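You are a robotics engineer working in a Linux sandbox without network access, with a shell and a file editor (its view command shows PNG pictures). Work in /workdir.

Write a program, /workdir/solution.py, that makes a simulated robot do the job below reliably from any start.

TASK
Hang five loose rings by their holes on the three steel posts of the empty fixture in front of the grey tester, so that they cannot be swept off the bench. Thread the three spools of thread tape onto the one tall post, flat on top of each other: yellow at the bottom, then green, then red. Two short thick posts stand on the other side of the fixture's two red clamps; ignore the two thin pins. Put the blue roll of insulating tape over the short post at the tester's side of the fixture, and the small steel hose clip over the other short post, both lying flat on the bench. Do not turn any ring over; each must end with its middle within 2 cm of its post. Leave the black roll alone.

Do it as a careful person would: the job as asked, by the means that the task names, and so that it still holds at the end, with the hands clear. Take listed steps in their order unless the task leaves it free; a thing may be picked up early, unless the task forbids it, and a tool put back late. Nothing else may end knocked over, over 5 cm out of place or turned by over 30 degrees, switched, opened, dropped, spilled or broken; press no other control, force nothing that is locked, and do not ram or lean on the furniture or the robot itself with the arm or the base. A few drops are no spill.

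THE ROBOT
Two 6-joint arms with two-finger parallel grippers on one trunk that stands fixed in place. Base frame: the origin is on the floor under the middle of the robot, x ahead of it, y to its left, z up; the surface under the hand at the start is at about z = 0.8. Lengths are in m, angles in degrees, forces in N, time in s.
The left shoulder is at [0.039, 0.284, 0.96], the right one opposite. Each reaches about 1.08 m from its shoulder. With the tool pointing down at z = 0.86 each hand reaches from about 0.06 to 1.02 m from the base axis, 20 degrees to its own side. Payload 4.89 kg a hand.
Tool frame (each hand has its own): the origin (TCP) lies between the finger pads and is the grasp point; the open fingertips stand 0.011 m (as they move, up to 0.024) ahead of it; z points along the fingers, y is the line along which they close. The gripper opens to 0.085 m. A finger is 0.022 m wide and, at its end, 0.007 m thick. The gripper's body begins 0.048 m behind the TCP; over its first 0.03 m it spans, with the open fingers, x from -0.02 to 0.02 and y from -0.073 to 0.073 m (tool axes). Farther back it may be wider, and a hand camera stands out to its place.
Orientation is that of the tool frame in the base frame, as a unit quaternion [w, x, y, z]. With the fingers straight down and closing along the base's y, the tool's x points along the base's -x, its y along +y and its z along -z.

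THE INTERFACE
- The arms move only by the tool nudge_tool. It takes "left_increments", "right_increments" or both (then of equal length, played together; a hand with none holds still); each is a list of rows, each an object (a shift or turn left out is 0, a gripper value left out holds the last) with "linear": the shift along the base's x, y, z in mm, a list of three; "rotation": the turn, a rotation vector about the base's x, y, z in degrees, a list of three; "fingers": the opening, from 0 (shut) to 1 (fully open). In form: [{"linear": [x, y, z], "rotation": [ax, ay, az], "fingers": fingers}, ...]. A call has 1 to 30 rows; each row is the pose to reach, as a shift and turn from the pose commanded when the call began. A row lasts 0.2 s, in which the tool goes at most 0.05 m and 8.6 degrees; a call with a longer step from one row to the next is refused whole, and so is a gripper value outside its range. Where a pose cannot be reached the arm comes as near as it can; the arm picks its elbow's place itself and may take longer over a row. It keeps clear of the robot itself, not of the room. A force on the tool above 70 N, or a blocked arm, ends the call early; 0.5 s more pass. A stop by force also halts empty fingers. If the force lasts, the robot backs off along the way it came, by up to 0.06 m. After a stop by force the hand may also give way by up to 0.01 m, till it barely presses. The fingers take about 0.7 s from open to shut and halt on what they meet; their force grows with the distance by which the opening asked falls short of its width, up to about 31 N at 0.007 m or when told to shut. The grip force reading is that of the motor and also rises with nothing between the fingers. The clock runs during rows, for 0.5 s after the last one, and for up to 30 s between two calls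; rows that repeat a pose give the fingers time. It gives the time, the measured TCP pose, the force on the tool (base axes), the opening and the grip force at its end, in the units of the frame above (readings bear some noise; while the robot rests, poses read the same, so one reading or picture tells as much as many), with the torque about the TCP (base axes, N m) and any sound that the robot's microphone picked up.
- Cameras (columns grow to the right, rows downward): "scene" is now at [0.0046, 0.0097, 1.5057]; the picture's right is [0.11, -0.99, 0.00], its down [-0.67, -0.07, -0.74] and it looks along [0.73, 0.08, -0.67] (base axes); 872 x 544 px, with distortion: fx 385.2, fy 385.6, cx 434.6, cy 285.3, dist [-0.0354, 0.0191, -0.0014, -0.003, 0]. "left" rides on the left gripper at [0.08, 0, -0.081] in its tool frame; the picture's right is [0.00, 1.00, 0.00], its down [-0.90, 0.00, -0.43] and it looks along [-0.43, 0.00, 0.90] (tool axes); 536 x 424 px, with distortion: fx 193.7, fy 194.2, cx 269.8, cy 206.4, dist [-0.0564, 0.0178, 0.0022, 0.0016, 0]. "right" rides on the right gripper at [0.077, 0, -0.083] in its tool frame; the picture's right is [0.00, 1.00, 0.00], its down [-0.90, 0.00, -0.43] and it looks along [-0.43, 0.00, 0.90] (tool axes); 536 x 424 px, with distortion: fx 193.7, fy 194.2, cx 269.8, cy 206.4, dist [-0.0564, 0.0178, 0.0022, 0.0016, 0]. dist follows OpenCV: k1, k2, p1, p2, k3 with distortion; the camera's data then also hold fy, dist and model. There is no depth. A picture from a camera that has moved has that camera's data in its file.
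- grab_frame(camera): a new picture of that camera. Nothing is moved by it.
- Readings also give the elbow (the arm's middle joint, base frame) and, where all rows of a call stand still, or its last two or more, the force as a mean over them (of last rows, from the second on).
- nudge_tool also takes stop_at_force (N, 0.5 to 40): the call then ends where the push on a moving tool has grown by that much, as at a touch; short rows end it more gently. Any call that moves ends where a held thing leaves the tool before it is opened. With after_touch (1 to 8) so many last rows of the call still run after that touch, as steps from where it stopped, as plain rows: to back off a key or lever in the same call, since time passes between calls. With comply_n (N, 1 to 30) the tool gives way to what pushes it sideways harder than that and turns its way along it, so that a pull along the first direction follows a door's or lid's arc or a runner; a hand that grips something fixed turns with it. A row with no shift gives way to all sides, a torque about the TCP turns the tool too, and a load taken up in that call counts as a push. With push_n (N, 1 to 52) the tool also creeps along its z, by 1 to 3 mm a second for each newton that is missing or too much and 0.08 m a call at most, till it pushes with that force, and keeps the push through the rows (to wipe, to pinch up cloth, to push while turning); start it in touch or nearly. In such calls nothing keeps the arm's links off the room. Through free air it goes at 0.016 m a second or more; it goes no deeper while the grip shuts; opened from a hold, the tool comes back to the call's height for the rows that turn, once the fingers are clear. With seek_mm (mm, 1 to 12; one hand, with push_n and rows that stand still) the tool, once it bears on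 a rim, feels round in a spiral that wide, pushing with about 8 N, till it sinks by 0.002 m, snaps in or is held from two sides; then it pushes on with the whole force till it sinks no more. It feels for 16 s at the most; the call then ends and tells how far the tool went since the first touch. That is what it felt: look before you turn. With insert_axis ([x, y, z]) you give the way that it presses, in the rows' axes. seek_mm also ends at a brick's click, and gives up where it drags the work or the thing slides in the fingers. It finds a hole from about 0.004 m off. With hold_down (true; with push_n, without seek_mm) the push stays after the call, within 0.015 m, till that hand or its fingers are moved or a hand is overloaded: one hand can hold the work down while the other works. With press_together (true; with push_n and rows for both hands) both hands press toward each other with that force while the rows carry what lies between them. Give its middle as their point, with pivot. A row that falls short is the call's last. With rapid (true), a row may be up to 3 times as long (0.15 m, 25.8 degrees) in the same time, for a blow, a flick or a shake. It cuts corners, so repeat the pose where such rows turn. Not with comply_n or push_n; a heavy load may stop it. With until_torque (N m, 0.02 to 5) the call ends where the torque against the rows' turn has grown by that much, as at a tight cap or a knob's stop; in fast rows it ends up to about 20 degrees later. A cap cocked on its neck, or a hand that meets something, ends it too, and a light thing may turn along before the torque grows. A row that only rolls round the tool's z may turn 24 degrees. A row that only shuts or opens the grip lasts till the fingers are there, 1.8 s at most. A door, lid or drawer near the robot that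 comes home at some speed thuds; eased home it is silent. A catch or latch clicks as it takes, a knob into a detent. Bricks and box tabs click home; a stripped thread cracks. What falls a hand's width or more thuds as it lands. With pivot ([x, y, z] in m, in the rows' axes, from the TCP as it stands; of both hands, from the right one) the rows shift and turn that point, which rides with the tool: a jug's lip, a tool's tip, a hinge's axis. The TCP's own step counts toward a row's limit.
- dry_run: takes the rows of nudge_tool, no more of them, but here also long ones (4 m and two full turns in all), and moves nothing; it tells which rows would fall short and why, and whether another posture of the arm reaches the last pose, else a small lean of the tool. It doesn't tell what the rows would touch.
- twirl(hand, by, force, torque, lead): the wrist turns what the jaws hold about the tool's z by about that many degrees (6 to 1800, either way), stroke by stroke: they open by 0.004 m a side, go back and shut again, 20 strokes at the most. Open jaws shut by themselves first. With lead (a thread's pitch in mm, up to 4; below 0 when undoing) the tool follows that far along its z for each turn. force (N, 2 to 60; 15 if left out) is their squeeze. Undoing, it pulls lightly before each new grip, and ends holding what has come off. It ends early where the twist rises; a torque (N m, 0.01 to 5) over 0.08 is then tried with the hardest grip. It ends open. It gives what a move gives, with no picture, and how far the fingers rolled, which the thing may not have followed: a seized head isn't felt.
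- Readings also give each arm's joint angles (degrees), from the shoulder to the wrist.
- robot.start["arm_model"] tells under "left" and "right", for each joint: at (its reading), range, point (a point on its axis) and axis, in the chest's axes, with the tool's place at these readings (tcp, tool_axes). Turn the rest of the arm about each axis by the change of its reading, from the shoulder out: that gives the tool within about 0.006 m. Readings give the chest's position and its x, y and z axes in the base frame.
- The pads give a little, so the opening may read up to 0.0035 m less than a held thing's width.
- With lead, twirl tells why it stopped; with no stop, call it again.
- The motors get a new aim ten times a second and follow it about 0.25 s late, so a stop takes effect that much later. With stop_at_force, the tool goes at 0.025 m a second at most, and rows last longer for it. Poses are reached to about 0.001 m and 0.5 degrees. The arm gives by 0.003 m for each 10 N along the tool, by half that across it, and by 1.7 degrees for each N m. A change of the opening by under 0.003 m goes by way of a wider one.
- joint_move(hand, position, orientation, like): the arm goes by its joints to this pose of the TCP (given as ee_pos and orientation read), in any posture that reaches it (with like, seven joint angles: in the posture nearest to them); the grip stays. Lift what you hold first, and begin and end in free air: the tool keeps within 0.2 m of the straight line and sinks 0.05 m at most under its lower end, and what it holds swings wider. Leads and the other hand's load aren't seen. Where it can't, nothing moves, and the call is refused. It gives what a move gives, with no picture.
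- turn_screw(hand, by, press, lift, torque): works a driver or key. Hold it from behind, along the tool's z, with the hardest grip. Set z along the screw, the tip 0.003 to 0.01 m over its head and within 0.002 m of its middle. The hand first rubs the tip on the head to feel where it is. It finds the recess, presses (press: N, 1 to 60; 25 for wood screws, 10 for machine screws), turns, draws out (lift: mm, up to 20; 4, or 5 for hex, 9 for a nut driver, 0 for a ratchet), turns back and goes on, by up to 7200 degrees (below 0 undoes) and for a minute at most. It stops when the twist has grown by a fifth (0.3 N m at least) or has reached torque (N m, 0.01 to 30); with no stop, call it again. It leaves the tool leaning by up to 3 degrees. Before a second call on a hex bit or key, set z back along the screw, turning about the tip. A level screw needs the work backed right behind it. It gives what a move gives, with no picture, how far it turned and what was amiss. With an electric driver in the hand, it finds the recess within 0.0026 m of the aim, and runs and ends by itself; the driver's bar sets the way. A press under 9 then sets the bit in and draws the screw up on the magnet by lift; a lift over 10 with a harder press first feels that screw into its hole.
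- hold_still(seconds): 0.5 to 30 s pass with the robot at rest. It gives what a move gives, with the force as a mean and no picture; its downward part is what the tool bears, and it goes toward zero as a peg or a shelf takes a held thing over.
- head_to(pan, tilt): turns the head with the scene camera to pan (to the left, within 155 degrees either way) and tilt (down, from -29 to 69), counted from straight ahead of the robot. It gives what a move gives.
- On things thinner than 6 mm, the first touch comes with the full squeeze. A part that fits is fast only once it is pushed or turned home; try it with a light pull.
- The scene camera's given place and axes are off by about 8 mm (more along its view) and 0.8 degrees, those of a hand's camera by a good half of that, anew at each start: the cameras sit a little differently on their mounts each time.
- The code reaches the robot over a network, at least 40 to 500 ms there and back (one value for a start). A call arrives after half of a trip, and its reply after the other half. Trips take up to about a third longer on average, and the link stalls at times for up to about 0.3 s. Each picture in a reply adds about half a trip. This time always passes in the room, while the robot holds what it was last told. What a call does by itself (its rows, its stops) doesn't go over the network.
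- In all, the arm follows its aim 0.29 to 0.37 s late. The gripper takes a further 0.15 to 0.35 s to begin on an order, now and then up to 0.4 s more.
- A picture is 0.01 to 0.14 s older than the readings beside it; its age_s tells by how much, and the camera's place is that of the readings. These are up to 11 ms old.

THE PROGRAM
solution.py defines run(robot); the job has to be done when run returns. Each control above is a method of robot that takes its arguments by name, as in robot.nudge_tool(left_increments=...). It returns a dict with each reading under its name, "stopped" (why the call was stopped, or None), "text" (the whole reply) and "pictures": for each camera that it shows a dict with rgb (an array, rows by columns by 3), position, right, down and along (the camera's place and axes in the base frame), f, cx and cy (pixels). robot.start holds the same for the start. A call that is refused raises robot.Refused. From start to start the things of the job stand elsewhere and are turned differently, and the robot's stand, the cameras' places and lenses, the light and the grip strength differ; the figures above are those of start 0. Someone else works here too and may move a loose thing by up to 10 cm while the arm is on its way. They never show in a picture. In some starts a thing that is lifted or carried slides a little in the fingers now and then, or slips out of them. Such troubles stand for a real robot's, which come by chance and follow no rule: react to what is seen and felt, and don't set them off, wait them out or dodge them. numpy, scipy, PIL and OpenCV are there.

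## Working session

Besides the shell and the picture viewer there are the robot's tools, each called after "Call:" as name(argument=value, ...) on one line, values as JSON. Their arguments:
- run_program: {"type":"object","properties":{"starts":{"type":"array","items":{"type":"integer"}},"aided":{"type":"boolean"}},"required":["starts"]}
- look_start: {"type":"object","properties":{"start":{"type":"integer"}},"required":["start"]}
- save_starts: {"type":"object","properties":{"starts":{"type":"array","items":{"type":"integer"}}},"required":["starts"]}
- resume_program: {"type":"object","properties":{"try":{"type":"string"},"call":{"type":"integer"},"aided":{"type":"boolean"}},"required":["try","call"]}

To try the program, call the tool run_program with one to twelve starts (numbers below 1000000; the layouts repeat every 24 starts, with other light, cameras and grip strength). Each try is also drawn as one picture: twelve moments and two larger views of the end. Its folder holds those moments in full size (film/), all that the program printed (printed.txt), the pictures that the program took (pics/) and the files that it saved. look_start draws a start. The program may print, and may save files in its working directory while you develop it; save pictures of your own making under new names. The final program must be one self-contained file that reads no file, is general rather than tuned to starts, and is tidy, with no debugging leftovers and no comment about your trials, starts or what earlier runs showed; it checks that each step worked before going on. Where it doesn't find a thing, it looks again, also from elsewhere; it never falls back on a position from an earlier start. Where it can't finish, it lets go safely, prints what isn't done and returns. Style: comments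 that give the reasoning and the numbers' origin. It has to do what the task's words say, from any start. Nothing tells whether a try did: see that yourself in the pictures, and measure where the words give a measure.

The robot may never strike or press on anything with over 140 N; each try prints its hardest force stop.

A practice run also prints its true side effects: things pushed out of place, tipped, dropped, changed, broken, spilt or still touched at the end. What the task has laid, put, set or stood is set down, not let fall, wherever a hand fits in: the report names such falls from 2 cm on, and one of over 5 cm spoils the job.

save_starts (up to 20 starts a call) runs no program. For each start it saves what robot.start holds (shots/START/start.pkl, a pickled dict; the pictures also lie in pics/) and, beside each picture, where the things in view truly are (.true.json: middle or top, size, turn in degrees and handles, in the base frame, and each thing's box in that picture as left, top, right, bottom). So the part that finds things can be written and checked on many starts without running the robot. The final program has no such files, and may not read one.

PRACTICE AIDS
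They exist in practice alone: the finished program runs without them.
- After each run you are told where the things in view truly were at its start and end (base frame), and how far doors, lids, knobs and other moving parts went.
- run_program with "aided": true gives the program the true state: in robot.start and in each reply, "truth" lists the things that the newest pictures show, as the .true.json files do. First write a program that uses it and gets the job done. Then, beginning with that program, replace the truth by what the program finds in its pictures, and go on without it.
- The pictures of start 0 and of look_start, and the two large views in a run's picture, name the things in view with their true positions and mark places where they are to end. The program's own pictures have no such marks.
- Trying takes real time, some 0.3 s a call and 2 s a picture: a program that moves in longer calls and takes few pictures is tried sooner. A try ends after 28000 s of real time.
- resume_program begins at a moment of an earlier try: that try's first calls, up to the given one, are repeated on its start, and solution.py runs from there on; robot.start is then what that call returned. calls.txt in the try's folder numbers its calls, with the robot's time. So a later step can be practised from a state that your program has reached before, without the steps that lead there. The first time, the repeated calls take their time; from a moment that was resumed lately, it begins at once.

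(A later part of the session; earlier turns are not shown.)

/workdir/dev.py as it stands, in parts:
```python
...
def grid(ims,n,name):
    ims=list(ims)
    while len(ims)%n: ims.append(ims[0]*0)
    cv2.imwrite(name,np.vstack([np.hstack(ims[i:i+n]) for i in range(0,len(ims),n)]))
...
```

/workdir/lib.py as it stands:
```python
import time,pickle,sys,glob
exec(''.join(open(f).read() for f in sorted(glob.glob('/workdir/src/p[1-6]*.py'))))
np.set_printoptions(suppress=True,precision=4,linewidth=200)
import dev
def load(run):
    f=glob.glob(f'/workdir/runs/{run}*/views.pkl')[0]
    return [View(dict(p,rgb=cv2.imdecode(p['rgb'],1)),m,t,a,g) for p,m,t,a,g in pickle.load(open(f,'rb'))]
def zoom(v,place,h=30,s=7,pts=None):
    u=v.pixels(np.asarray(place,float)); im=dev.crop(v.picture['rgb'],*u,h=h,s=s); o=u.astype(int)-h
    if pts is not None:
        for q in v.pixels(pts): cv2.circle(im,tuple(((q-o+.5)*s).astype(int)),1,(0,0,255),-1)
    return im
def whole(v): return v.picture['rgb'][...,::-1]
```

Call:
run_program(starts=[24,28,32,35,38,47])

```text
start 24: the program ran to its end; ended at 733 s after 207 calls; force stops 0; side effects: none; picture: runs/010_start24/film.png
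truly, at the start (base frame, m): hose clip middle [0.695, -0.126, 0.804], turned 37.0 degrees; blue bench top top [0.96, 0.07, 0.8], turned -90.0 degrees; insulating tape middle [0.521, -0.113, 0.809], turned 59.0 degrees; thread tape spool middle [0.634, 0.164, 0.807], turned 113.0 degrees; thread tape spool middle [0.701, -0.034, 0.807], turned -154.0 degrees; thread tape spool middle [0.717, 0.077, 0.807], turned 125.0 degrees; loose switch pump outlet elbow middle [0.703, -0.414, 0.851], turned to 0.0 degrees (shut 0.0, open -90.0); pressure switch pump middle [0.764, -0.341, 0.847], turned -90.0 degrees; long brass hose barb middle [0.696, -0.443, 0.851], turned 90.0 degrees; insulating tape middle [0.62, 0.243, 0.809], turned -90.0 degrees; loose switch pump inlet elbow middle [0.827, -0.414, 0.851], turned to 0.0 degrees (shut 0.0, open -90.0); loose bypass pump outlet elbow middle [0.703, 0.321, 0.851], turned to 0.0 degrees (shut 0.0, open -90.0); red pump lead middle [0.839, -0.253, 0.806]; black pump lead middle [0.842, -0.247, 0.806]; loose switch pump connector middle [0.873, -0.377, 0.807], turned -86.0 degrees; test front clamp lever middle [0.745, 0.05, 0.851], turned to 42.0 degrees (shut 0.0, open 42.0)
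truly, at the end (base frame, m): hose clip middle [0.817, -0.006, 0.804], turned -100.0 degrees; blue bench top top [0.96, 0.07, 0.8], turned -90.0 degrees; insulating tape middle [0.903, -0.004, 0.809], turned 79.0 degrees; thread tape spool middle [0.84, 0.147, 0.807], turned 114.0 degrees; thread tape spool middle [0.838, 0.147, 0.822], turned -155.0 degrees; thread tape spool middle [0.839, 0.147, 0.837], turned 125.0 degrees; red pump lead middle [0.527, 0.671, 0.806]; black pump lead middle [0.533, 0.675, 0.806]; bay five front clamp lever middle [0.46, 0.811, 0.857], turned to -0.0 degrees (shut 0.0, open 42.0); bay five front clamp arm middle [0.488, 0.811, 0.824], turned to 0.0 degrees (shut 0.0, open 80.0); long brass hose barb middle [0.696, -0.443, 0.851], turned 90.0 degrees; bay five pump connector middle [0.64, 0.649, 0.807], turned -13.0 degrees; loose switch pump outlet elbow middle [0.703, -0.414, 0.851], turned to 0.0 degrees (shut 0.0, open -90.0)
truly, parts that move: loose switch pump outlet elbow turns from 0 (shut) to -90 (open) degrees: 0 at the start, 0 to 0 on the way, 0 at the end; loose switch pump inlet elbow turns from 0 (shut) to -90 (open) degrees: 0 at the start, 0 to 0 on the way, 0 at the end; loose bypass pump outlet elbow turns from 0 (shut) to -90 (open) degrees: 0 at the start, 0 to 0 on the way, 0 at the end; test front clamp lever turns from 0 (shut) to 42 (open) degrees: 42 at the start, 42 to 42 on the way, 42 at the end; test front clamp arm turns from 0 (shut) to 80 (open) degrees: 80 at the start, 80 to 80 on the way, 80 at the end; loose bypass pump inlet elbow turns from 0 (shut) to -90 (open) degrees: 0 at the start, 0 to 0 on the way, 0 at the end; test rear clamp arm turns from 0 (shut) to 80 (open) degrees: 80 at the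 start, 80 to 80 on the way, 80 at the end; test rear clamp lever turns from 0 (shut) to 42 (open) degrees: 42 at the start, 42 to 42 on the way, 42 at the end
Trouble: the hose clip has slid too far in the fingers.
Trouble: the hose clip has slid too far in the fingers.
All five rings hang on their posts.

start 28: the program ran to its end; ended at 1357 s after 311 calls; force stops 0; side effects: none; picture: runs/010_start28/film.png
truly, at the start (base frame, m): hose clip middle [0.615, 0.021, 0.804], turned -102.0 degrees; blue bench top top [0.86, 0.12, 0.8], turned -90.0 degrees; insulating tape middle [0.437, 0.005, 0.809], turned 148.0 degrees; thread tape spool middle [0.512, 0.18, 0.807], turned -152.0 degrees; thread tape spool middle [0.544, 0.05, 0.807], turned -90.0 degrees; thread tape spool middle [0.634, 0.1, 0.807], turned -90.0 degrees; loose bypass pump outlet elbow middle [0.603, 0.371, 0.851], turned to 0.0 degrees (shut 0.0, open -90.0); bypass pump middle [0.665, 0.455, 0.847], turned -90.0 degrees; insulating tape middle [0.564, 0.26, 0.809], turned -90.0 degrees; loose bypass pump inlet elbow middle [0.727, 0.371, 0.851], turned to 0.0 degrees (shut 0.0, open -90.0); pressure switch pump middle [0.664, -0.291, 0.847], turned -90.0 degrees; loose switch pump outlet elbow middle [0.603, -0.364, 0.851], turned to 0.0 degrees (shut 0.0, open -90.0); red pump lead middle [0.739, -0.203, 0.806]; black pump lead middle [0.742, -0.197, 0.806]; long brass hose barb middle [0.596, -0.393, 0.851], turned 90.0 degrees; loose switch pump inlet elbow middle [0.727, -0.364, 0.851], turned to 0.0 degrees (shut 0.0, open -90.0)
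truly, at the end (base frame, m): hose clip middle [0.716, 0.045, 0.804], turned -100.0 degrees; blue bench top top [0.86, 0.12, 0.8], turned -90.0 degrees; insulating tape middle [0.804, 0.047, 0.809], turned 98.0 degrees; thread tape spool middle [0.739, 0.198, 0.807], turned -153.0 degrees; thread tape spool middle [0.74, 0.197, 0.822], turned -87.0 degrees; thread tape spool middle [0.634, 0.1, 0.807], turned -90.0 degrees; red pump lead middle [0.427, 0.721, 0.806]; long brass hose barb middle [0.596, -0.393, 0.851], turned 90.0 degrees; black pump lead middle [0.433, 0.725, 0.806]; loose bypass pump outlet elbow middle [0.603, 0.371, 0.851], turned to 0.0 degrees (shut 0.0, open -90.0); loose switch pump outlet elbow middle [0.603, -0.364, 0.851], turned to 0.0 degrees (shut 0.0, open -90.0); bay five pump connector middle [0.54, 0.699, 0.807], turned -13.0 degrees; bypass pump middle [0.665, 0.455, 0.847], turned -90.0 degrees; bay five front clamp lever middle [0.36, 0.861, 0.857], turned to -0.0 degrees (shut 0.0, open 42.0)
truly, parts that move: loose bypass pump outlet elbow turns from 0 (shut) to -90 (open) degrees: 0 at the start, 0 to 0 on the way, 0 at the end; loose bypass pump inlet elbow turns from 0 (shut) to -90 (open) degrees: 0 at the start, 0 to 0 on the way, 0 at the end; loose switch pump outlet elbow turns from 0 (shut) to -90 (open) degrees: 0 at the start, 0 to 0 on the way, 0 at the end; loose switch pump inlet elbow turns from 0 (shut) to -90 (open) degrees: 0 at the start, 0 to 0 on the way, 0 at the end; test front clamp lever turns from 0 (shut) to 42 (open) degrees: 42 at the start, 42 to 42 on the way, 42 at the end; test front clamp arm turns from 0 (shut) to 80 (open) degrees: 80 at the start, 80 to 80 on the way, 80 at the end; test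 rear clamp arm turns from 0 (shut) to 80 (open) degrees: 80 at the start, 80 to 80 on the way, 80 at the end; test rear clamp lever turns from 0 (shut) to 42 (open) degrees: 42 at the start, 42 to 42 on the way, 42 at the end
Trouble: the red spool is no longer between the fingers.
Trouble: the red spool is no longer between the fingers.
Trouble: the red spool is no longer between the fingers.
Trouble: the red spool is no longer between the fingers.
Trouble: the red spool is no longer between the fingers.
Trouble: the red spool is no longer between the fingers.
Trouble: the red spool is no longer between the fingers.
Trouble: the red spool is no longer between the fingers.
Trouble: the red spool is no longer between the fingers.
Trouble: the red spool is no longer between the fingers.
Trouble: the red spool is no longer between the fingers.
Trouble: the red spool is no longer between the fingers.
Trouble: the red spool is no longer between the fingers.
Trouble: the red spool is no longer between the fingers.
Trouble: the red spool is no longer between the fingers.
Trouble: the red spool is no longer between the fingers.
Trouble: the red spool is no longer between the fingers.
Trouble: the red spool is no longer between the fingers.
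Trouble: the red spool is no longer between the fingers.
Trouble: the red spool is no longer between the fingers.
Not hung: red spool.

start 32: the program ran to its end; ended at 607 s after 184 calls; force stops 0; side effects: none; picture: runs/010_start32/film.png
truly, at the start (base frame, m): hose clip middle [0.619, 0.007, 0.804], turned -5.0 degrees; blue bench top top [0.86, 0.07, 0.8], turned -90.0 degrees; insulating tape middle [0.506, -0.077, 0.809], turned -152.0 degrees; thread tape spool middle [0.514, 0.225, 0.807], turned 93.0 degrees; thread tape spool middle [0.428, 0.109, 0.807], turned 148.0 degrees; thread tape spool middle [0.607, 0.175, 0.807], turned -140.0 degrees; loose bypass pump outlet elbow middle [0.603, 0.321, 0.851], turned to 0.0 degrees (shut 0.0, open -90.0); bypass pump middle [0.665, 0.405, 0.847], turned -90.0 degrees; insulating tape middle [0.52, 0.307, 0.809], turned -90.0 degrees; loose bypass pump inlet elbow middle [0.727, 0.321, 0.851], turned to 0.0 degrees (shut 0.0, open -90.0); pressure switch pump middle [0.664, -0.341, 0.847], turned -90.0 degrees; test front clamp lever middle [0.645, 0.05, 0.851], turned to 42.0 degrees (shut 0.0, open 42.0); loose switch pump outlet elbow middle [0.603, -0.414, 0.851], turned to 0.0 degrees (shut 0.0, open -90.0); test front clamp arm middle [0.687, 0.05, 0.845], turned to 80.0 degrees (shut 0.0, open 80.0); red pump lead middle [0.739, -0.253, 0.806]; black pump lead middle [0.742, -0.247, 0.806]
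truly, at the end (base frame, m): hose clip middle [0.719, -0.002, 0.804], turned -9.0 degrees; blue bench top top [0.86, 0.07, 0.8], turned -90.0 degrees; insulating tape middle [0.804, -0.003, 0.809], turned -122.0 degrees; thread tape spool middle [0.739, 0.148, 0.807], turned 94.0 degrees; thread tape spool middle [0.739, 0.146, 0.822], turned 148.0 degrees; thread tape spool middle [0.74, 0.147, 0.837], turned -140.0 degrees; red pump lead middle [0.427, 0.671, 0.806]; black pump lead middle [0.433, 0.675, 0.806]; long brass hose barb middle [0.596, -0.443, 0.851], turned 90.0 degrees; loose switch pump outlet elbow middle [0.603, -0.414, 0.851], turned to 0.0 degrees (shut 0.0, open -90.0); bay five pump connector middle [0.54, 0.649, 0.807], turned -13.0 degrees; bay five front clamp lever middle [0.36, 0.811, 0.857], turned to -0.0 degrees (shut 0.0, open 42.0); insulating tape middle [0.52, 0.307, 0.809], turned -90.0 degrees; loose bypass pump outlet elbow middle [0.603, 0.321, 0.851], turned to 0.0 degrees (shut 0.0, open -90.0); bay five front clamp arm middle [0.388, 0.811, 0.824], turned to 0.0 degrees (shut 0.0, open 80.0); pressure switch pump middle [0.442, 0.842, 0.847], turned 90.0 degrees
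truly, parts that move: loose bypass pump outlet elbow turns from 0 (shut) to -90 (open) degrees: 0 at the start, 0 to 0 on the way, 0 at the end; loose bypass pump inlet elbow turns from 0 (shut) to -90 (open) degrees: 0 at the start, 0 to 0 on the way, 0 at the end; test front clamp lever turns from 0 (shut) to 42 (open) degrees: 42 at the start, 42 to 42 on the way, 42 at the end; loose switch pump outlet elbow turns from 0 (shut) to -90 (open) degrees: 0 at the start, 0 to 0 on the way, 0 at the end; test front clamp arm turns from 0 (shut) to 80 (open) degrees: 80 at the start, 80 to 80 on the way, 80 at the end; test rear clamp arm turns from 0 (shut) to 80 (open) degrees: 80 at the start, 80 to 80 on the way, 80 at the end; test rear clamp lever turns from 0 (shut) to 42 (open) degrees: 42 at the start, 42 to 42 on the way, 42 at the end; pump run switch turns from -18 (shut) to 18 (open) degrees: -18 at the start, -18 to -18 on the way, -18 at the end
All five rings hang on their posts.

start 35: the program ran to its end; ended at 637 s after 191 calls; force stops 0; side effects: none; picture: runs/010_start35/film.png
truly, at the start (base frame, m): hose clip middle [0.719, -0.044, 0.804], turned -49.0 degrees; blue bench top top [0.91, 0.07, 0.8], turned -90.0 degrees; insulating tape middle [0.532, -0.117, 0.809], turned -6.0 degrees; thread tape spool middle [0.503, 0.072, 0.807], turned -80.0 degrees; thread tape spool middle [0.616, -0.085, 0.807], turned -91.0 degrees; thread tape spool middle [0.673, 0.023, 0.807], turned -108.0 degrees; pressure switch pump middle [0.714, -0.341, 0.847], turned -90.0 degrees; loose switch pump outlet elbow middle [0.653, -0.414, 0.851], turned to 0.0 degrees (shut 0.0, open -90.0); long brass hose barb middle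 [0.646, -0.443, 0.851], turned 90.0 degrees; loose switch pump inlet elbow middle [0.777, -0.414, 0.851], turned to 0.0 degrees (shut 0.0, open -90.0); insulating tape middle [0.57, 0.16, 0.809], turned -90.0 degrees; long brass hose barb middle [0.784, -0.443, 0.851], turned 90.0 degrees; loose bypass pump outlet elbow middle [0.653, 0.321, 0.851], turned to 0.0 degrees (shut 0.0, open -90.0); red pump lead middle [0.789, -0.253, 0.806]; black pump lead middle [0.792, -0.247, 0.806]; loose switch pump connector middle [0.823, -0.377, 0.807], turned -86.0 degrees
truly, at the end (base frame, m): hose clip middle [0.766, -0.005, 0.804], turned -100.0 degrees; blue bench top top [0.91, 0.07, 0.8], turned -90.0 degrees; insulating tape middle [0.853, -0.003, 0.809], turned 24.0 degrees; thread tape spool middle [0.789, 0.147, 0.807], turned -80.0 degrees; thread tape spool middle [0.789, 0.147, 0.822], turned -95.0 degrees; thread tape spool middle [0.79, 0.148, 0.837], turned -106.0 degrees; red pump lead middle [0.477, 0.671, 0.806]; black pump lead middle [0.483, 0.675, 0.806]; bay five front clamp lever middle [0.41, 0.811, 0.857], turned to -0.0 degrees (shut 0.0, open 42.0); long brass hose barb middle [0.646, -0.443, 0.851], turned 90.0 degrees; bay five pump connector middle [0.59, 0.649, 0.807], turned -13.0 degrees; loose switch pump outlet elbow middle [0.653, -0.414, 0.851], turned to 0.0 degrees (shut 0.0, open -90.0); bay five front clamp arm middle [0.438, 0.811, 0.824], turned to 0.0 degrees (shut 0.0, open 80.0); pressure switch pump middle [0.492, 0.842, 0.847], turned 90.0 degrees; loose bypass pump outlet elbow middle [0.653, 0.321, 0.851], turned to 0.0 degrees (shut 0.0, open -90.0); bay five rear clamp lever middle [0.574, 0.811, 0.857], turned to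 -0.0 degrees (shut 0.0, open 42.0)
truly, parts that move: loose switch pump outlet elbow turns from 0 (shut) to -90 (open) degrees: 0 at the start, 0 to 0 on the way, 0 at the end; loose switch pump inlet elbow turns from 0 (shut) to -90 (open) degrees: 0 at the start, 0 to 0 on the way, 0 at the end; loose bypass pump outlet elbow turns from 0 (shut) to -90 (open) degrees: 0 at the start, 0 to 0 on the way, 0 at the end; test front clamp lever turns from 0 (shut) to 42 (open) degrees: 42 at the start, 42 to 42 on the way, 42 at the end; test front clamp arm turns from 0 (shut) to 80 (open) degrees: 80 at the start, 80 to 80 on the way, 80 at the end; loose bypass pump inlet elbow turns from 0 (shut) to -90 (open) degrees: 0 at the start, 0 to 0 on the way, 0 at the end; test rear clamp arm turns from 0 (shut) to 80 (open) degrees: 80 at the start, 80 to 80 on the way, 80 at the end; test rear clamp lever turns from 0 (shut) to 42 (open) degrees: 42 at the start, 42 to 42 on the way, 42 at the end
Trouble: the green spool left the fingers.
All five rings hang on their posts.

start 38: the program ran to its end; ended at 619 s after 196 calls; force stops 0; side effects: none; picture: runs/010_start38/film.png
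truly, at the start (base frame, m): hose clip middle [0.672, -0.071, 0.804], turned 28.0 degrees; blue bench top top [0.91, 0.02, 0.8], turned -90.0 degrees; insulating tape middle [0.577, -0.199, 0.809], turned -146.0 degrees; thread tape spool middle [0.449, 0.041, 0.807], turned -93.0 degrees; thread tape spool middle [0.466, -0.102, 0.807], turned -136.0 degrees; thread tape spool middle [0.637, 0.003, 0.807], turned -41.0 degrees; insulating tape middle [0.57, 0.19, 0.809], turned -90.0 degrees; loose bypass pump outlet elbow middle [0.653, 0.271, 0.851], turned to 0.0 degrees (shut 0.0, open -90.0); loose switch pump outlet elbow middle [0.653, -0.464, 0.851], turned to 0.0 degrees (shut 0.0, open -90.0); pressure switch pump middle [0.714, -0.391, 0.847], turned -90.0 degrees; long brass hose barb middle [0.646, -0.493, 0.851], turned 90.0 degrees; test front clamp lever middle [0.695, 0.0, 0.851], turned to 42.0 degrees (shut 0.0, open 42.0); loose switch pump inlet elbow middle [0.777, -0.464, 0.851], turned to 0.0 degrees (shut 0.0, open -90.0); loose bypass pump inlet elbow middle [0.777, 0.271, 0.851], turned to 0.0 degrees (shut 0.0, open -90.0); test front clamp arm middle [0.737, 0.0, 0.845], turned to 80.0 degrees (shut 0.0, open 80.0); bypass pump middle [0.715, 0.355, 0.847], turned -90.0 degrees
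truly, at the end (base frame, m): hose clip middle [0.768, -0.052, 0.804], turned 11.0 degrees; blue bench top top [0.91, 0.02, 0.8], turned -90.0 degrees; insulating tape middle [0.854, -0.053, 0.809], turned -115.0 degrees; thread tape spool middle [0.789, 0.097, 0.807], turned -93.0 degrees; thread tape spool middle [0.789, 0.098, 0.822], turned -132.0 degrees; thread tape spool middle [0.789, 0.098, 0.837], turned -40.0 degrees; red pump lead middle [0.477, 0.621, 0.806]; black pump lead middle [0.483, 0.625, 0.806]; long brass hose barb middle [0.646, -0.493, 0.851], turned 90.0 degrees; bay five pump connector middle [0.59, 0.599, 0.807], turned -13.0 degrees; loose switch pump outlet elbow middle [0.653, -0.464, 0.851], turned to 0.0 degrees (shut 0.0, open -90.0); pressure switch pump middle [0.492, 0.792, 0.847], turned 90.0 degrees; bay five rear clamp lever middle [0.574, 0.761, 0.857], turned to -0.0 degrees (shut 0.0, open 42.0); bay five rear clamp arm middle [0.547, 0.761, 0.824], turned to 0.0 degrees (shut 0.0, open 80.0)
truly, parts that move: loose bypass pump outlet elbow turns from 0 (shut) to -90 (open) degrees: 0 at the start, 0 to 0 on the way, 0 at the end; loose switch pump outlet elbow turns from 0 (shut) to -90 (open) degrees: 0 at the start, 0 to 0 on the way, 0 at the end; test front clamp lever turns from 0 (shut) to 42 (open) degrees: 42 at the start, 42 to 42 on the way, 42 at the end; loose switch pump inlet elbow turns from 0 (shut) to -90 (open) degrees: 0 at the start, 0 to 0 on the way, 0 at the end; loose bypass pump inlet elbow turns from 0 (shut) to -90 (open) degrees: 0 at the start, 0 to 0 on the way, 0 at the end; test front clamp arm turns from 0 (shut) to 80 (open) degrees: 80 at the start, 80 to 80 on the way, 80 at the end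; test rear clamp arm turns from 0 (shut) to 80 (open) degrees: 80 at the start, 80 to 80 on the way, 80 at the end; test rear clamp lever turns from 0 (shut) to 42 (open) degrees: 42 at the start, 42 to 42 on the way, 42 at the end
Trouble: the red spool is no longer between the fingers.
All five rings hang on their posts.

start 47: the program ran to its end; ended at 683 s after 224 calls; force stops 0; side effects: none; picture: runs/010_start47/film.png
truly, at the start (base frame, m): hose clip middle [0.692, -0.202, 0.804], turned -91.0 degrees; blue bench top top [0.91, 0.07, 0.8], turned -90.0 degrees; insulating tape middle [0.568, -0.288, 0.809], turned 15.0 degrees; thread tape spool middle [0.509, -0.017, 0.807], turned 139.0 degrees; thread tape spool middle [0.454, -0.149, 0.807], turned 8.0 degrees; thread tape spool middle [0.64, -0.048, 0.807], turned -90.0 degrees; loose bypass pump outlet elbow middle [0.653, 0.321, 0.851], turned to 0.0 degrees (shut 0.0, open -90.0); insulating tape middle [0.57, 0.112, 0.809], turned -90.0 degrees; test front clamp lever middle [0.695, 0.05, 0.851], turned to 42.0 degrees (shut 0.0, open 42.0); loose switch pump outlet elbow middle [0.653, -0.414, 0.851], turned to 0.0 degrees (shut 0.0, open -90.0); long brass hose barb middle [0.646, -0.443, 0.851], turned 90.0 degrees; pressure switch pump middle [0.714, -0.341, 0.847], turned -90.0 degrees; test front clamp arm middle [0.737, 0.05, 0.845], turned to 80.0 degrees (shut 0.0, open 80.0); loose bypass pump inlet elbow middle [0.777, 0.321, 0.851], turned to 0.0 degrees (shut 0.0, open -90.0); bypass pump middle [0.715, 0.405, 0.847], turned -90.0 degrees; loose switch pump inlet elbow middle [0.777, -0.414, 0.851], turned to 0.0 degrees (shut 0.0, open -90.0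)
truly, at the end (base frame, m): hose clip middle [0.692, -0.202, 0.804], turned -91.0 degrees; blue bench top top [0.91, 0.07, 0.8], turned -90.0 degrees; insulating tape middle [0.853, -0.004, 0.809], turned 48.0 degrees; thread tape spool middle [0.79, 0.148, 0.807], turned 140.0 degrees; thread tape spool middle [0.79, 0.147, 0.822], turned 7.0 degrees; thread tape spool middle [0.789, 0.147, 0.837], turned -97.0 degrees; red pump lead middle [0.477, 0.671, 0.806]; black pump lead middle [0.483, 0.675, 0.806]; bay five front clamp lever middle [0.41, 0.811, 0.857], turned to -0.0 degrees (shut 0.0, open 42.0); long brass hose barb middle [0.646, -0.443, 0.851], turned 90.0 degrees; bay five pump connector middle [0.59, 0.649, 0.807], turned -13.0 degrees; loose switch pump outlet elbow middle [0.653, -0.414, 0.851], turned to 0.0 degrees (shut 0.0, open -90.0); bay five front clamp arm middle [0.438, 0.811, 0.824], turned to 0.0 degrees (shut 0.0, open 80.0); pressure switch pump middle [0.492, 0.842, 0.847], turned 90.0 degrees; loose bypass pump outlet elbow middle [0.653, 0.321, 0.851], turned to 0.0 degrees (shut 0.0, open -90.0); bay five rear clamp lever middle [0.574, 0.811, 0.857], turned to -0.0 degrees (shut 0.0, open 42.0)
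truly, parts that move: loose bypass pump outlet elbow turns from 0 (shut) to -90 (open) degrees: 0 at the start, 0 to 0 on the way, 0 at the end; test front clamp lever turns from 0 (shut) to 42 (open) degrees: 42 at the start, 42 to 42 on the way, 42 at the end; loose switch pump outlet elbow turns from 0 (shut) to -90 (open) degrees: 0 at the start, 0 to 0 on the way, 0 at the end; test front clamp arm turns from 0 (shut) to 80 (open) degrees: 80 at the start, 80 to 80 on the way, 80 at the end; loose bypass pump inlet elbow turns from 0 (shut) to -90 (open) degrees: 0 at the start, 0 to 0 on the way, 0 at the end; loose switch pump inlet elbow turns from 0 (shut) to -90 (open) degrees: 0 at the start, 0 to 0 on the way, 0 at the end; test rear clamp arm turns from 0 (shut) to 80 (open) degrees: 80 at the start, 80 to 80 on the way, 80 at the end; test rear clamp lever turns from 0 (shut) to 42 (open) degrees: 42 at the start, 42 to 42 on the way, 42 at the end
Trouble: the blue roll left the fingers.
Trouble: no hand can get at the hose clip.
Trouble: no hand can get at the hose clip.
Trouble: no hand can get at the hose clip.
Trouble: no hand can get at the hose clip.
Trouble: no hand can get at the hose clip.
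Trouble: no hand can get at the hose clip.
Trouble: no hand can get at the hose clip.
Trouble: no hand can get at the hose clip.
Trouble: no hand can get at the hose clip.
Trouble: no hand can get at the hose clip.
Trouble: no hand can get at the hose clip.
Trouble: no hand can get at the hose clip.
Trouble: no hand can get at the hose clip.
Trouble: no hand can get at the hose clip.
Trouble: no hand can get at the hose clip.
Trouble: no hand can get at the hose clip.
Trouble: no hand can get at the hose clip.
Trouble: no hand can get at the hose clip.
Trouble: no hand can get at the hose clip.
Trouble: no hand can get at the hose clip.
Not hung: hose clip.
```

```bash
cd /workdir; cat > show.sh <<'E'
#!/bin/sh
# show.sh RUN [from-pattern] : short log
f=$(ls -d runs/$1*)/dbg.txt
if [ -n "$2" ]; then sed -n "/===== $2/,\$p" $f; else cat $f; fi | grep -vE "find (yellow|green|red|blue|black|hose).* True.*XX" | sed 's/stopped in row//; s/the force on the tool changed by as much as was asked.*/touch/' | cut -c1-${3:-175}
E
chmod +x show.sh; ./show.sh 010_start28 red | head -24; echo ......; ./show.sh 010_start47 hose | head -14; grep "find hose" runs/010_start47/dbg.txt | head -3;  echo ......; ./show.sh 010_start24 hose | grep -v "find [ygrb]" | head -50; for r in runs/010*; do echo $r; grep -h INSPECT $r/dbg.txt | cut -c11-; done
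```

```text
 379  303 ===== red spool
 386  303 plan red spool right [  0.627   0.102   0.824 -10.     40.   ] room 6 w 54 back 60 True
 402  335 look 26 right [ 0.567  0.112  0.877 -9.981 39.98 ]
 403  335   find hose clip 0.01 True [0.6139 0.0237 0.8077] [0. 0.] -104.0 F0.75 F0.75
 403  335   find black roll 0.01 True [0.5628 0.2594 0.8187] [0. 0.] 0.0 F1.00
 403  335   find red spool 0.01 True [0.6325 0.1001 0.8147] [0. 0.] 0.0 F0.72 F0.72
 412  335 plan red spool right [  0.625   0.104   0.824 -30.     45.   ] room 8 w 54 back 60 True
 418  347 look 27 right [  0.573   0.134   0.877 -29.986  45.046]
 420  347   find black roll 0.01 True [0.5627 0.26   0.8187] [0. 0.] 0.0 F0.81
 420  347   find red spool 0.01 True [0.6323 0.1011 0.8147] [0. 0.] 0.0 F0.73 F0.73
 430  347 plan red spool right [  0.625   0.105   0.824 -30.     45.   ] room 8 w 54 back 60 True
 441  370 look 28 right [  0.625   0.105   0.824 -29.974  44.935]
 441  370 TROUBLE the red spool is no longer between the fingers F0.17
 451  376 plan red spool right [  0.625   0.105   0.824 -30.     45.   ] room 8 w 54 back 60 True
 457  387 look 29 right [  0.573   0.135   0.877 -30.084  45.03 ]
 457  387   find hose clip 0.01 True [0.6141 0.0233 0.8077] [0. 0.] -104.0 F0.67 F0.67
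 458  387   find black roll 0.01 True [0.5627 0.2598 0.8187] [0. 0.] 0.0 F0.79 L0.81(z-0 t0)
 458  387   find red spool 0.01 True [0.6319 0.1012 0.8147] [0. 0.] 0.0 F0.76 F0.76
 466  387 plan red spool right [  0.625   0.105   0.824 -30.     45.   ] room 8 w 54 back 60 True
 475  407 look 30 right [  0.624   0.106   0.824 -29.977  44.964]
 475  407 TROUBLE the red spool is no longer between the fingers F0.10
 486  413 plan red spool right [  0.625   0.105   0.824 -30.     45.   ] room 8 w 54 back 60 True
 491  425 look 31 right [  0.573   0.135   0.877 -29.977  44.964]
 492  425   find hose clip 0.01 True [0.6148 0.0224 0.8077] [0. 0.] -104.0 F0.58
......
 500  502 ===== hose clip
 507  514 look 39 left [  0.47    0.27    1.004 -70.01   -0.038]
 510  517 look 40 left [  0.49    0.05    1.    -70.01   -0.038]
 512  521 look 41 left [  0.78    0.05    0.999 -70.01   -0.038]
 515  524 look 42 left [  0.75    0.27    1.    -99.931   0.05 ]
 521  524   find hose clip 0.48 False None [0. 0.] 0.0 L1.00(z-1 t1) L1.00(z-1 t1) L1.00(z-5 t1) F0.00 F0.00 F0.54 F0.60 F0.00 F0.77 F0.00
 531  545 look 43 right [ 0.47  -0.27   1.004 69.978 -0.013]
 534  548 look 44 right [ 0.49  -0.05   1.    69.959  0.006]
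 536  552 look 45 right [ 0.78  -0.05   1.    69.959 -0.   ]
 539  555 look 46 right [ 0.75  -0.27   1.    99.996  0.012]
 545  555   find hose clip 0.48 True [ 0.6906 -0.2     0.8077] [0. 0.] -88.0 F0.71 F0.92
 546  555 plan hose clip None
 551  564 look 47 right [ 0.691 -0.2    0.954 89.984  0.   ]
 551  564   find hose clip 0.01 True [ 0.691  -0.1996  0.8077] [0. 0.] -92.0 F0.94
 521  524   find hose clip 0.48 False None [0. 0.] 0.0 L1.00(z-1 t1) L1.00(z-1 t1) L1.00(z-5 t1) F0.00 F0.00 F0.54 F0.60 F0.00 F0.77 F0.00
 545  555   find hose clip 0.48 True [ 0.6906 -0.2     0.8077] [0. 0.] -88.0 F0.71 F0.92
 551  564   find hose clip 0.01 True [ 0.691  -0.1996  0.8077] [0. 0.] -92.0 F0.94
......
 464  497 ===== hose clip
 465  497 plan hose clip right [ 0.69  -0.13   0.826 36.     0.   ] room 10 w 19 back 0 True
 473  513 look 36 right [ 0.69  -0.13   0.879 36.051  0.007]
 474  513   find hose clip 0.01 True [ 0.6936 -0.1282  0.8076] [0. 0.] 38.0 F0.96
 474  513 plan hose clip right [ 0.69  -0.131  0.826 38.     0.   ] room 10 w 19 back 0 True
 478  521 look 37 right [ 0.69  -0.131  0.826 37.962  0.007]
 481  526 picked gap 0.0186 held [-4.7  0.  18.1] F0.98
 482  526   route 27 z 0.854 0.858
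 493  537 look 38 right [  0.816   0.001   0.856 -99.963   0.035]
 493  537 TROUBLE the hose clip has slid too far in the fingers F0.00 F0.00 F0.00 T0.00(z0 t0) T0.00(z0 t33) T0.00(z0 t0)
 493  537   route 9 z 0.858 0.858
 503  549   stop right [ 0.781  -0.0554  0.8256] [-0.5, -0.3, 0.2] 0.0186  27 (right hand): touch
 503  549 let go off by [-35.4 -56.6  -0.1]
 505  554 plan hose clip right [   0.777   -0.063    0.826 -142.       0.   ] room 10 w 19 back 0 True
 509  559 look 39 right [   0.777   -0.063    0.879 -141.965   -0.007]
 509  559   find hose clip 0.01 True [ 0.7794 -0.0609  0.8076] [0. 0.] -98.0 F1.00
 509  559 plan hose clip right [  0.78   -0.057   0.826 -98.      0.   ] room 10 w 19 back 0 True
 513  565 look 40 right [  0.78   -0.057   0.879 -97.973  -0.032]
 513  565   find hose clip 0.01 True [ 0.7794 -0.0607  0.8076] [0. 0.] -96.0 F0.94
 513  565 plan hose clip right [  0.78   -0.057   0.826 -96.      0.   ] room 10 w 19 back 0 True
 517  573 look 41 right [  0.78   -0.057   0.826 -95.983  -0.032]
 519  577 picked gap 0.0181 held [-4.2 -0.  18. ] F0.81
 520  577   route 9 z 0.858 0.858
 526  584 look 42 right [  0.816   0.001   0.856 -99.996  -0.015]
 526  584 TROUBLE the hose clip has slid too far in the fingers F0.42 F0.42 F0.00 T0.46(z0 t8) T0.54(z-0 t7) T0.00(z0 t0)
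 526  584   route 9 z 0.858 0.858
 534  596   stop right [ 0.7811 -0.0555  0.8257] [-0.1, -0.2, 0.4] 0.0181  27 (right hand): touch
 534  596 let go off by [-35.1 -56.1   0.1]
 537  601 plan hose clip right [  0.781  -0.056   0.826 -96.      0.   ] room 10 w 19 back 0 True
 540  605 look 43 right [  0.781  -0.056   0.879 -96.032  -0.015]
 541  605   find hose clip 0.01 True [ 0.7799 -0.0601  0.8076] [0. 0.] -96.0 F0.96
 541  605 plan hose clip right [  0.78   -0.056   0.826 -96.      0.   ] room 10 w 19 back 0 True
 544  612 look 44 right [  0.78   -0.056   0.826 -96.032  -0.015]
 547  616 picked gap 0.0181 held [-4.2 -0.  17.7] F0.79
 547  616   route 9 z 0.857 0.857
 553  623 look 45 right [  0.816   0.001   0.855 -99.931   0.018]
 554  623   load gap 0.0181 held [-4.8 -0.8 17.7] F0.00 F0.33 F0.00 T0.50(z-0 t8) T0.46(z-0 t4) T0.00(z0 t0)
 560  632   stop right [0.8175 0.0012 0.8293] [-0.1, 0.2, 0.8] 0.0181  23 (right hand): touch
 567  640   stop right [0.8163 0.0003 0.8256] [2.7, 0.1, 1.0] 0.0178  3 (right hand): it sank and bears again, or is held from two sides; the com
 567  640   seek [ 0.815  -0.0041  0.8078]
 567  640 let go off by [-0.5 -0.6  0.3]
 575  654 look 46 right [  0.815  -0.003   0.929 -20.007  -0.004]
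 580  662 look 47 right [  0.815  -0.003   0.93  109.99    0.013]
 581  662   find hose clip 0.01 True [ 0.8152 -0.0038  0.8078] [0. 0.] -102.0 F0.98
 582  662   find hose clip 0.01 True [ 0.8154 -0.0042  0.8078] [0. 0.] -98.0 F0.73 L0.69(z5 t7)
 582  662 INSPECT hose clip True [-0.1 -0.4 -0.2] tilt 1.2 share 0.85
 582  662 hung hose clip
 582  662 ===== red spool
 592  678 look 48 left [ 0.839  0.148  0.932 19.939  0.038]
 596  686 look 49 left [   0.839    0.148    0.93  -109.99    -0.032]
runs/010_start24
INSPECT yellow spool True [ 0.1 -0.4 -0.1] tilt 1.6 share 0.82
INSPECT green spool True [-1.1 -0.9 -0.7] tilt 0.3 share 0.88
INSPECT red spool True [-0.2 -0.8 -0.7] tilt 0.1 share 0.92
INSPECT blue roll True [-0.2 -0.4 -0.7] tilt 1.0 share 0.99
INSPECT hose clip True [-0.1 -0.4 -0.2] tilt 1.2 share 0.85
INSPECT red spool True [-0.3 -0.7 -0.4] tilt 0.4 share 0.92
INSPECT blue roll True [-0.3 -0.5 -0.3] tilt 0.9 share 1.00
INSPECT hose clip True [-0.1 -0.4 -0.6] tilt 1.9 share 0.84
runs/010_start28
INSPECT yellow spool True [-0.2  0.6  0.1] tilt 1.2 share 0.85
INSPECT green spool True [ 0.3 -0.4 -0.4] tilt 0.3 share 0.85
INSPECT blue roll True [ 0.2 -0.1  0.1] tilt 0.5 share 1.00
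INSPECT hose clip True [-0.  -0.3 -0.3] tilt 1.2 share 0.89
INSPECT green spool True [ 0.2 -0.3 -0.8] tilt 0.3 share 0.85
INSPECT blue roll True [0.4 0.1 0.2] tilt 0.5 share 1.00
INSPECT hose clip True [-0.1 -0.1 -0.3] tilt 1.7 share 0.95
runs/010_start32
INSPECT yellow spool True [-0.3 -0.3 -0.1] tilt 2.0 share 0.79
INSPECT green spool True [-0.7 -1.9 -0.5] tilt 0.4 share 0.86
INSPECT red spool True [ 0.2 -0.6 -0.8] tilt 0.5 share 0.93
INSPECT blue roll True [ 0.6 -0.1  0.1] tilt 0.3 share 1.00
INSPECT hose clip True [ 0.1  0.  -0.6] tilt 3.9 share 0.81
INSPECT red spool True [ 0.3 -0.6 -0.7] tilt 0.4 share 0.92
INSPECT blue roll True [ 0.6 -0.2  0.1] tilt 0.1 share 1.00
INSPECT hose clip True [ 0.4 -0.1 -0.7] tilt 7.2 share 0.84
runs/010_start35
INSPECT yellow spool True [-0.3 -0.4 -0. ] tilt 2.2 share 0.79
INSPECT green spool True [-0.4 -0.9 -0.7] tilt 0.7 share 0.86
INSPECT red spool True [-0.   0.1 -0.6] tilt 0.3 share 0.92
INSPECT blue roll True [ 0.3  0.3 -0. ] tilt 0.4 share 1.00
INSPECT hose clip True [-0.3  0.4 -1.1] tilt 1.8 share 0.95
INSPECT red spool True [-0.   0.1 -0.8] tilt 0.4 share 0.92
INSPECT blue roll True [-0.1  0.4 -0.1] tilt 0.5 share 1.00
INSPECT hose clip True [-0.   0.3 -0.9] tilt 1.7 share 0.91
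runs/010_start38
INSPECT yellow spool True [-0.7 -0.5  0. ] tilt 0.8 share 0.86
INSPECT green spool True [-0.5 -0.2 -1. ] tilt 0.6 share 0.88
INSPECT red spool True [-0.8 -0.1 -0.7] tilt 0.4 share 0.94
INSPECT blue roll True [ 0.2 -0.2 -0.1] tilt 0.5 share 1.00
INSPECT hose clip True [ 0.3  0.1 -0.5] tilt 3.2 share 0.86
INSPECT red spool True [-1.  -0.1 -0.7] tilt 0.3 share 0.94
INSPECT blue roll True [ 0.3 -0.1 -0.3] tilt 0.4 share 1.00
INSPECT hose clip True [ 0.2 -0.1 -0.7] tilt 1.3 share 0.91
runs/010_start47
INSPECT yellow spool True [ 0.4 -0.4  0. ] tilt 1.0 share 0.86
INSPECT green spool True [ 0.  -1.  -0.8] tilt 0.6 share 0.86
INSPECT red spool True [-0.9 -0.9 -0.7] tilt 0.5 share 0.94
INSPECT blue roll True [-0.1 -0.1 -0.6] tilt 0.9 share 1.00
INSPECT red spool True [-0.8 -0.9 -0.9] tilt 0.2 share 0.93
INSPECT blue roll True [-0.  -0.3 -0.1] tilt 0.5 share 1.00
```

```bash
cd /workdir && cat > t12.py <<'E'
from lib import *
V=load('010_start28'); W=load('010_start24'); X=load('010_start47')
dev.grid([whole(V[27]),whole(V[28]),whole(X[47])],3,'v/a.png')
ims=[zoom(W[i],W[i].tcp+W[i].axes@np.array([-.0045,0,.018]),h=28,s=5) for i in (37,38,41,42,45)]
dev.grid(ims,5,'v/b.png')
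E
python3 t12.py; ./show.sh 010_start38 red | head -16
```

```text
 391  315 ===== red spool
 392  315 plan red spool left [  0.636   0.004   0.823 -10.      5.   ] room 10 w 54 back 60 True
 400  330 look 26 left [ 0.577  0.014  0.876 -9.975  4.943]
 400  330   find blue roll 0.01 True [ 0.5774 -0.1988  0.8188] [0. 0.] 0.0 L0.88(z-1 t1) L0.88(z-1 t1) L0.88(z-5 t1) F1.00
 400  330   find hose clip 0.01 True [ 0.6764 -0.0719  0.8078] [0. 0.] 82.0 F0.67 F0.00
 400  330   find black roll 0.01 True [0.5703 0.1897 0.8188] [0. 0.] 0.0 F1.00
 400  330   find red spool 0.01 True [0.6373 0.0036 0.8148] [0. 0.] 0.0 F0.98
 401  330 plan red spool left [  0.636   0.004   0.823 -10.      5.   ] room 10 w 54 back 60 True
 408  343 look 27 left [ 0.636  0.004  0.823 -9.975  4.943]
 408  343 TROUBLE the red spool is no longer between the fingers F0.00
 412  348 plan red spool left [  0.636   0.004   0.823 -10.      5.   ] room 10 w 54 back 60 True
 415  352 look 28 left [  0.577   0.014   0.876 -10.067   4.965]
 415  352   find blue roll 0.01 True [ 0.5775 -0.1984  0.8188] [0. 0.] 0.0 F1.00
 417  352   find black roll 0.01 True [0.5705 0.1897 0.8188] [0. 0.] 0.0 F1.00
 417  352   find red spool 0.01 False [0.6373 0.0036 0.8148] [0. 0.] 0.0 F0.00
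 417  352   find red spool 0.17 False [0.6373 0.0036 0.8148] [0. 0.] 0.0 
```

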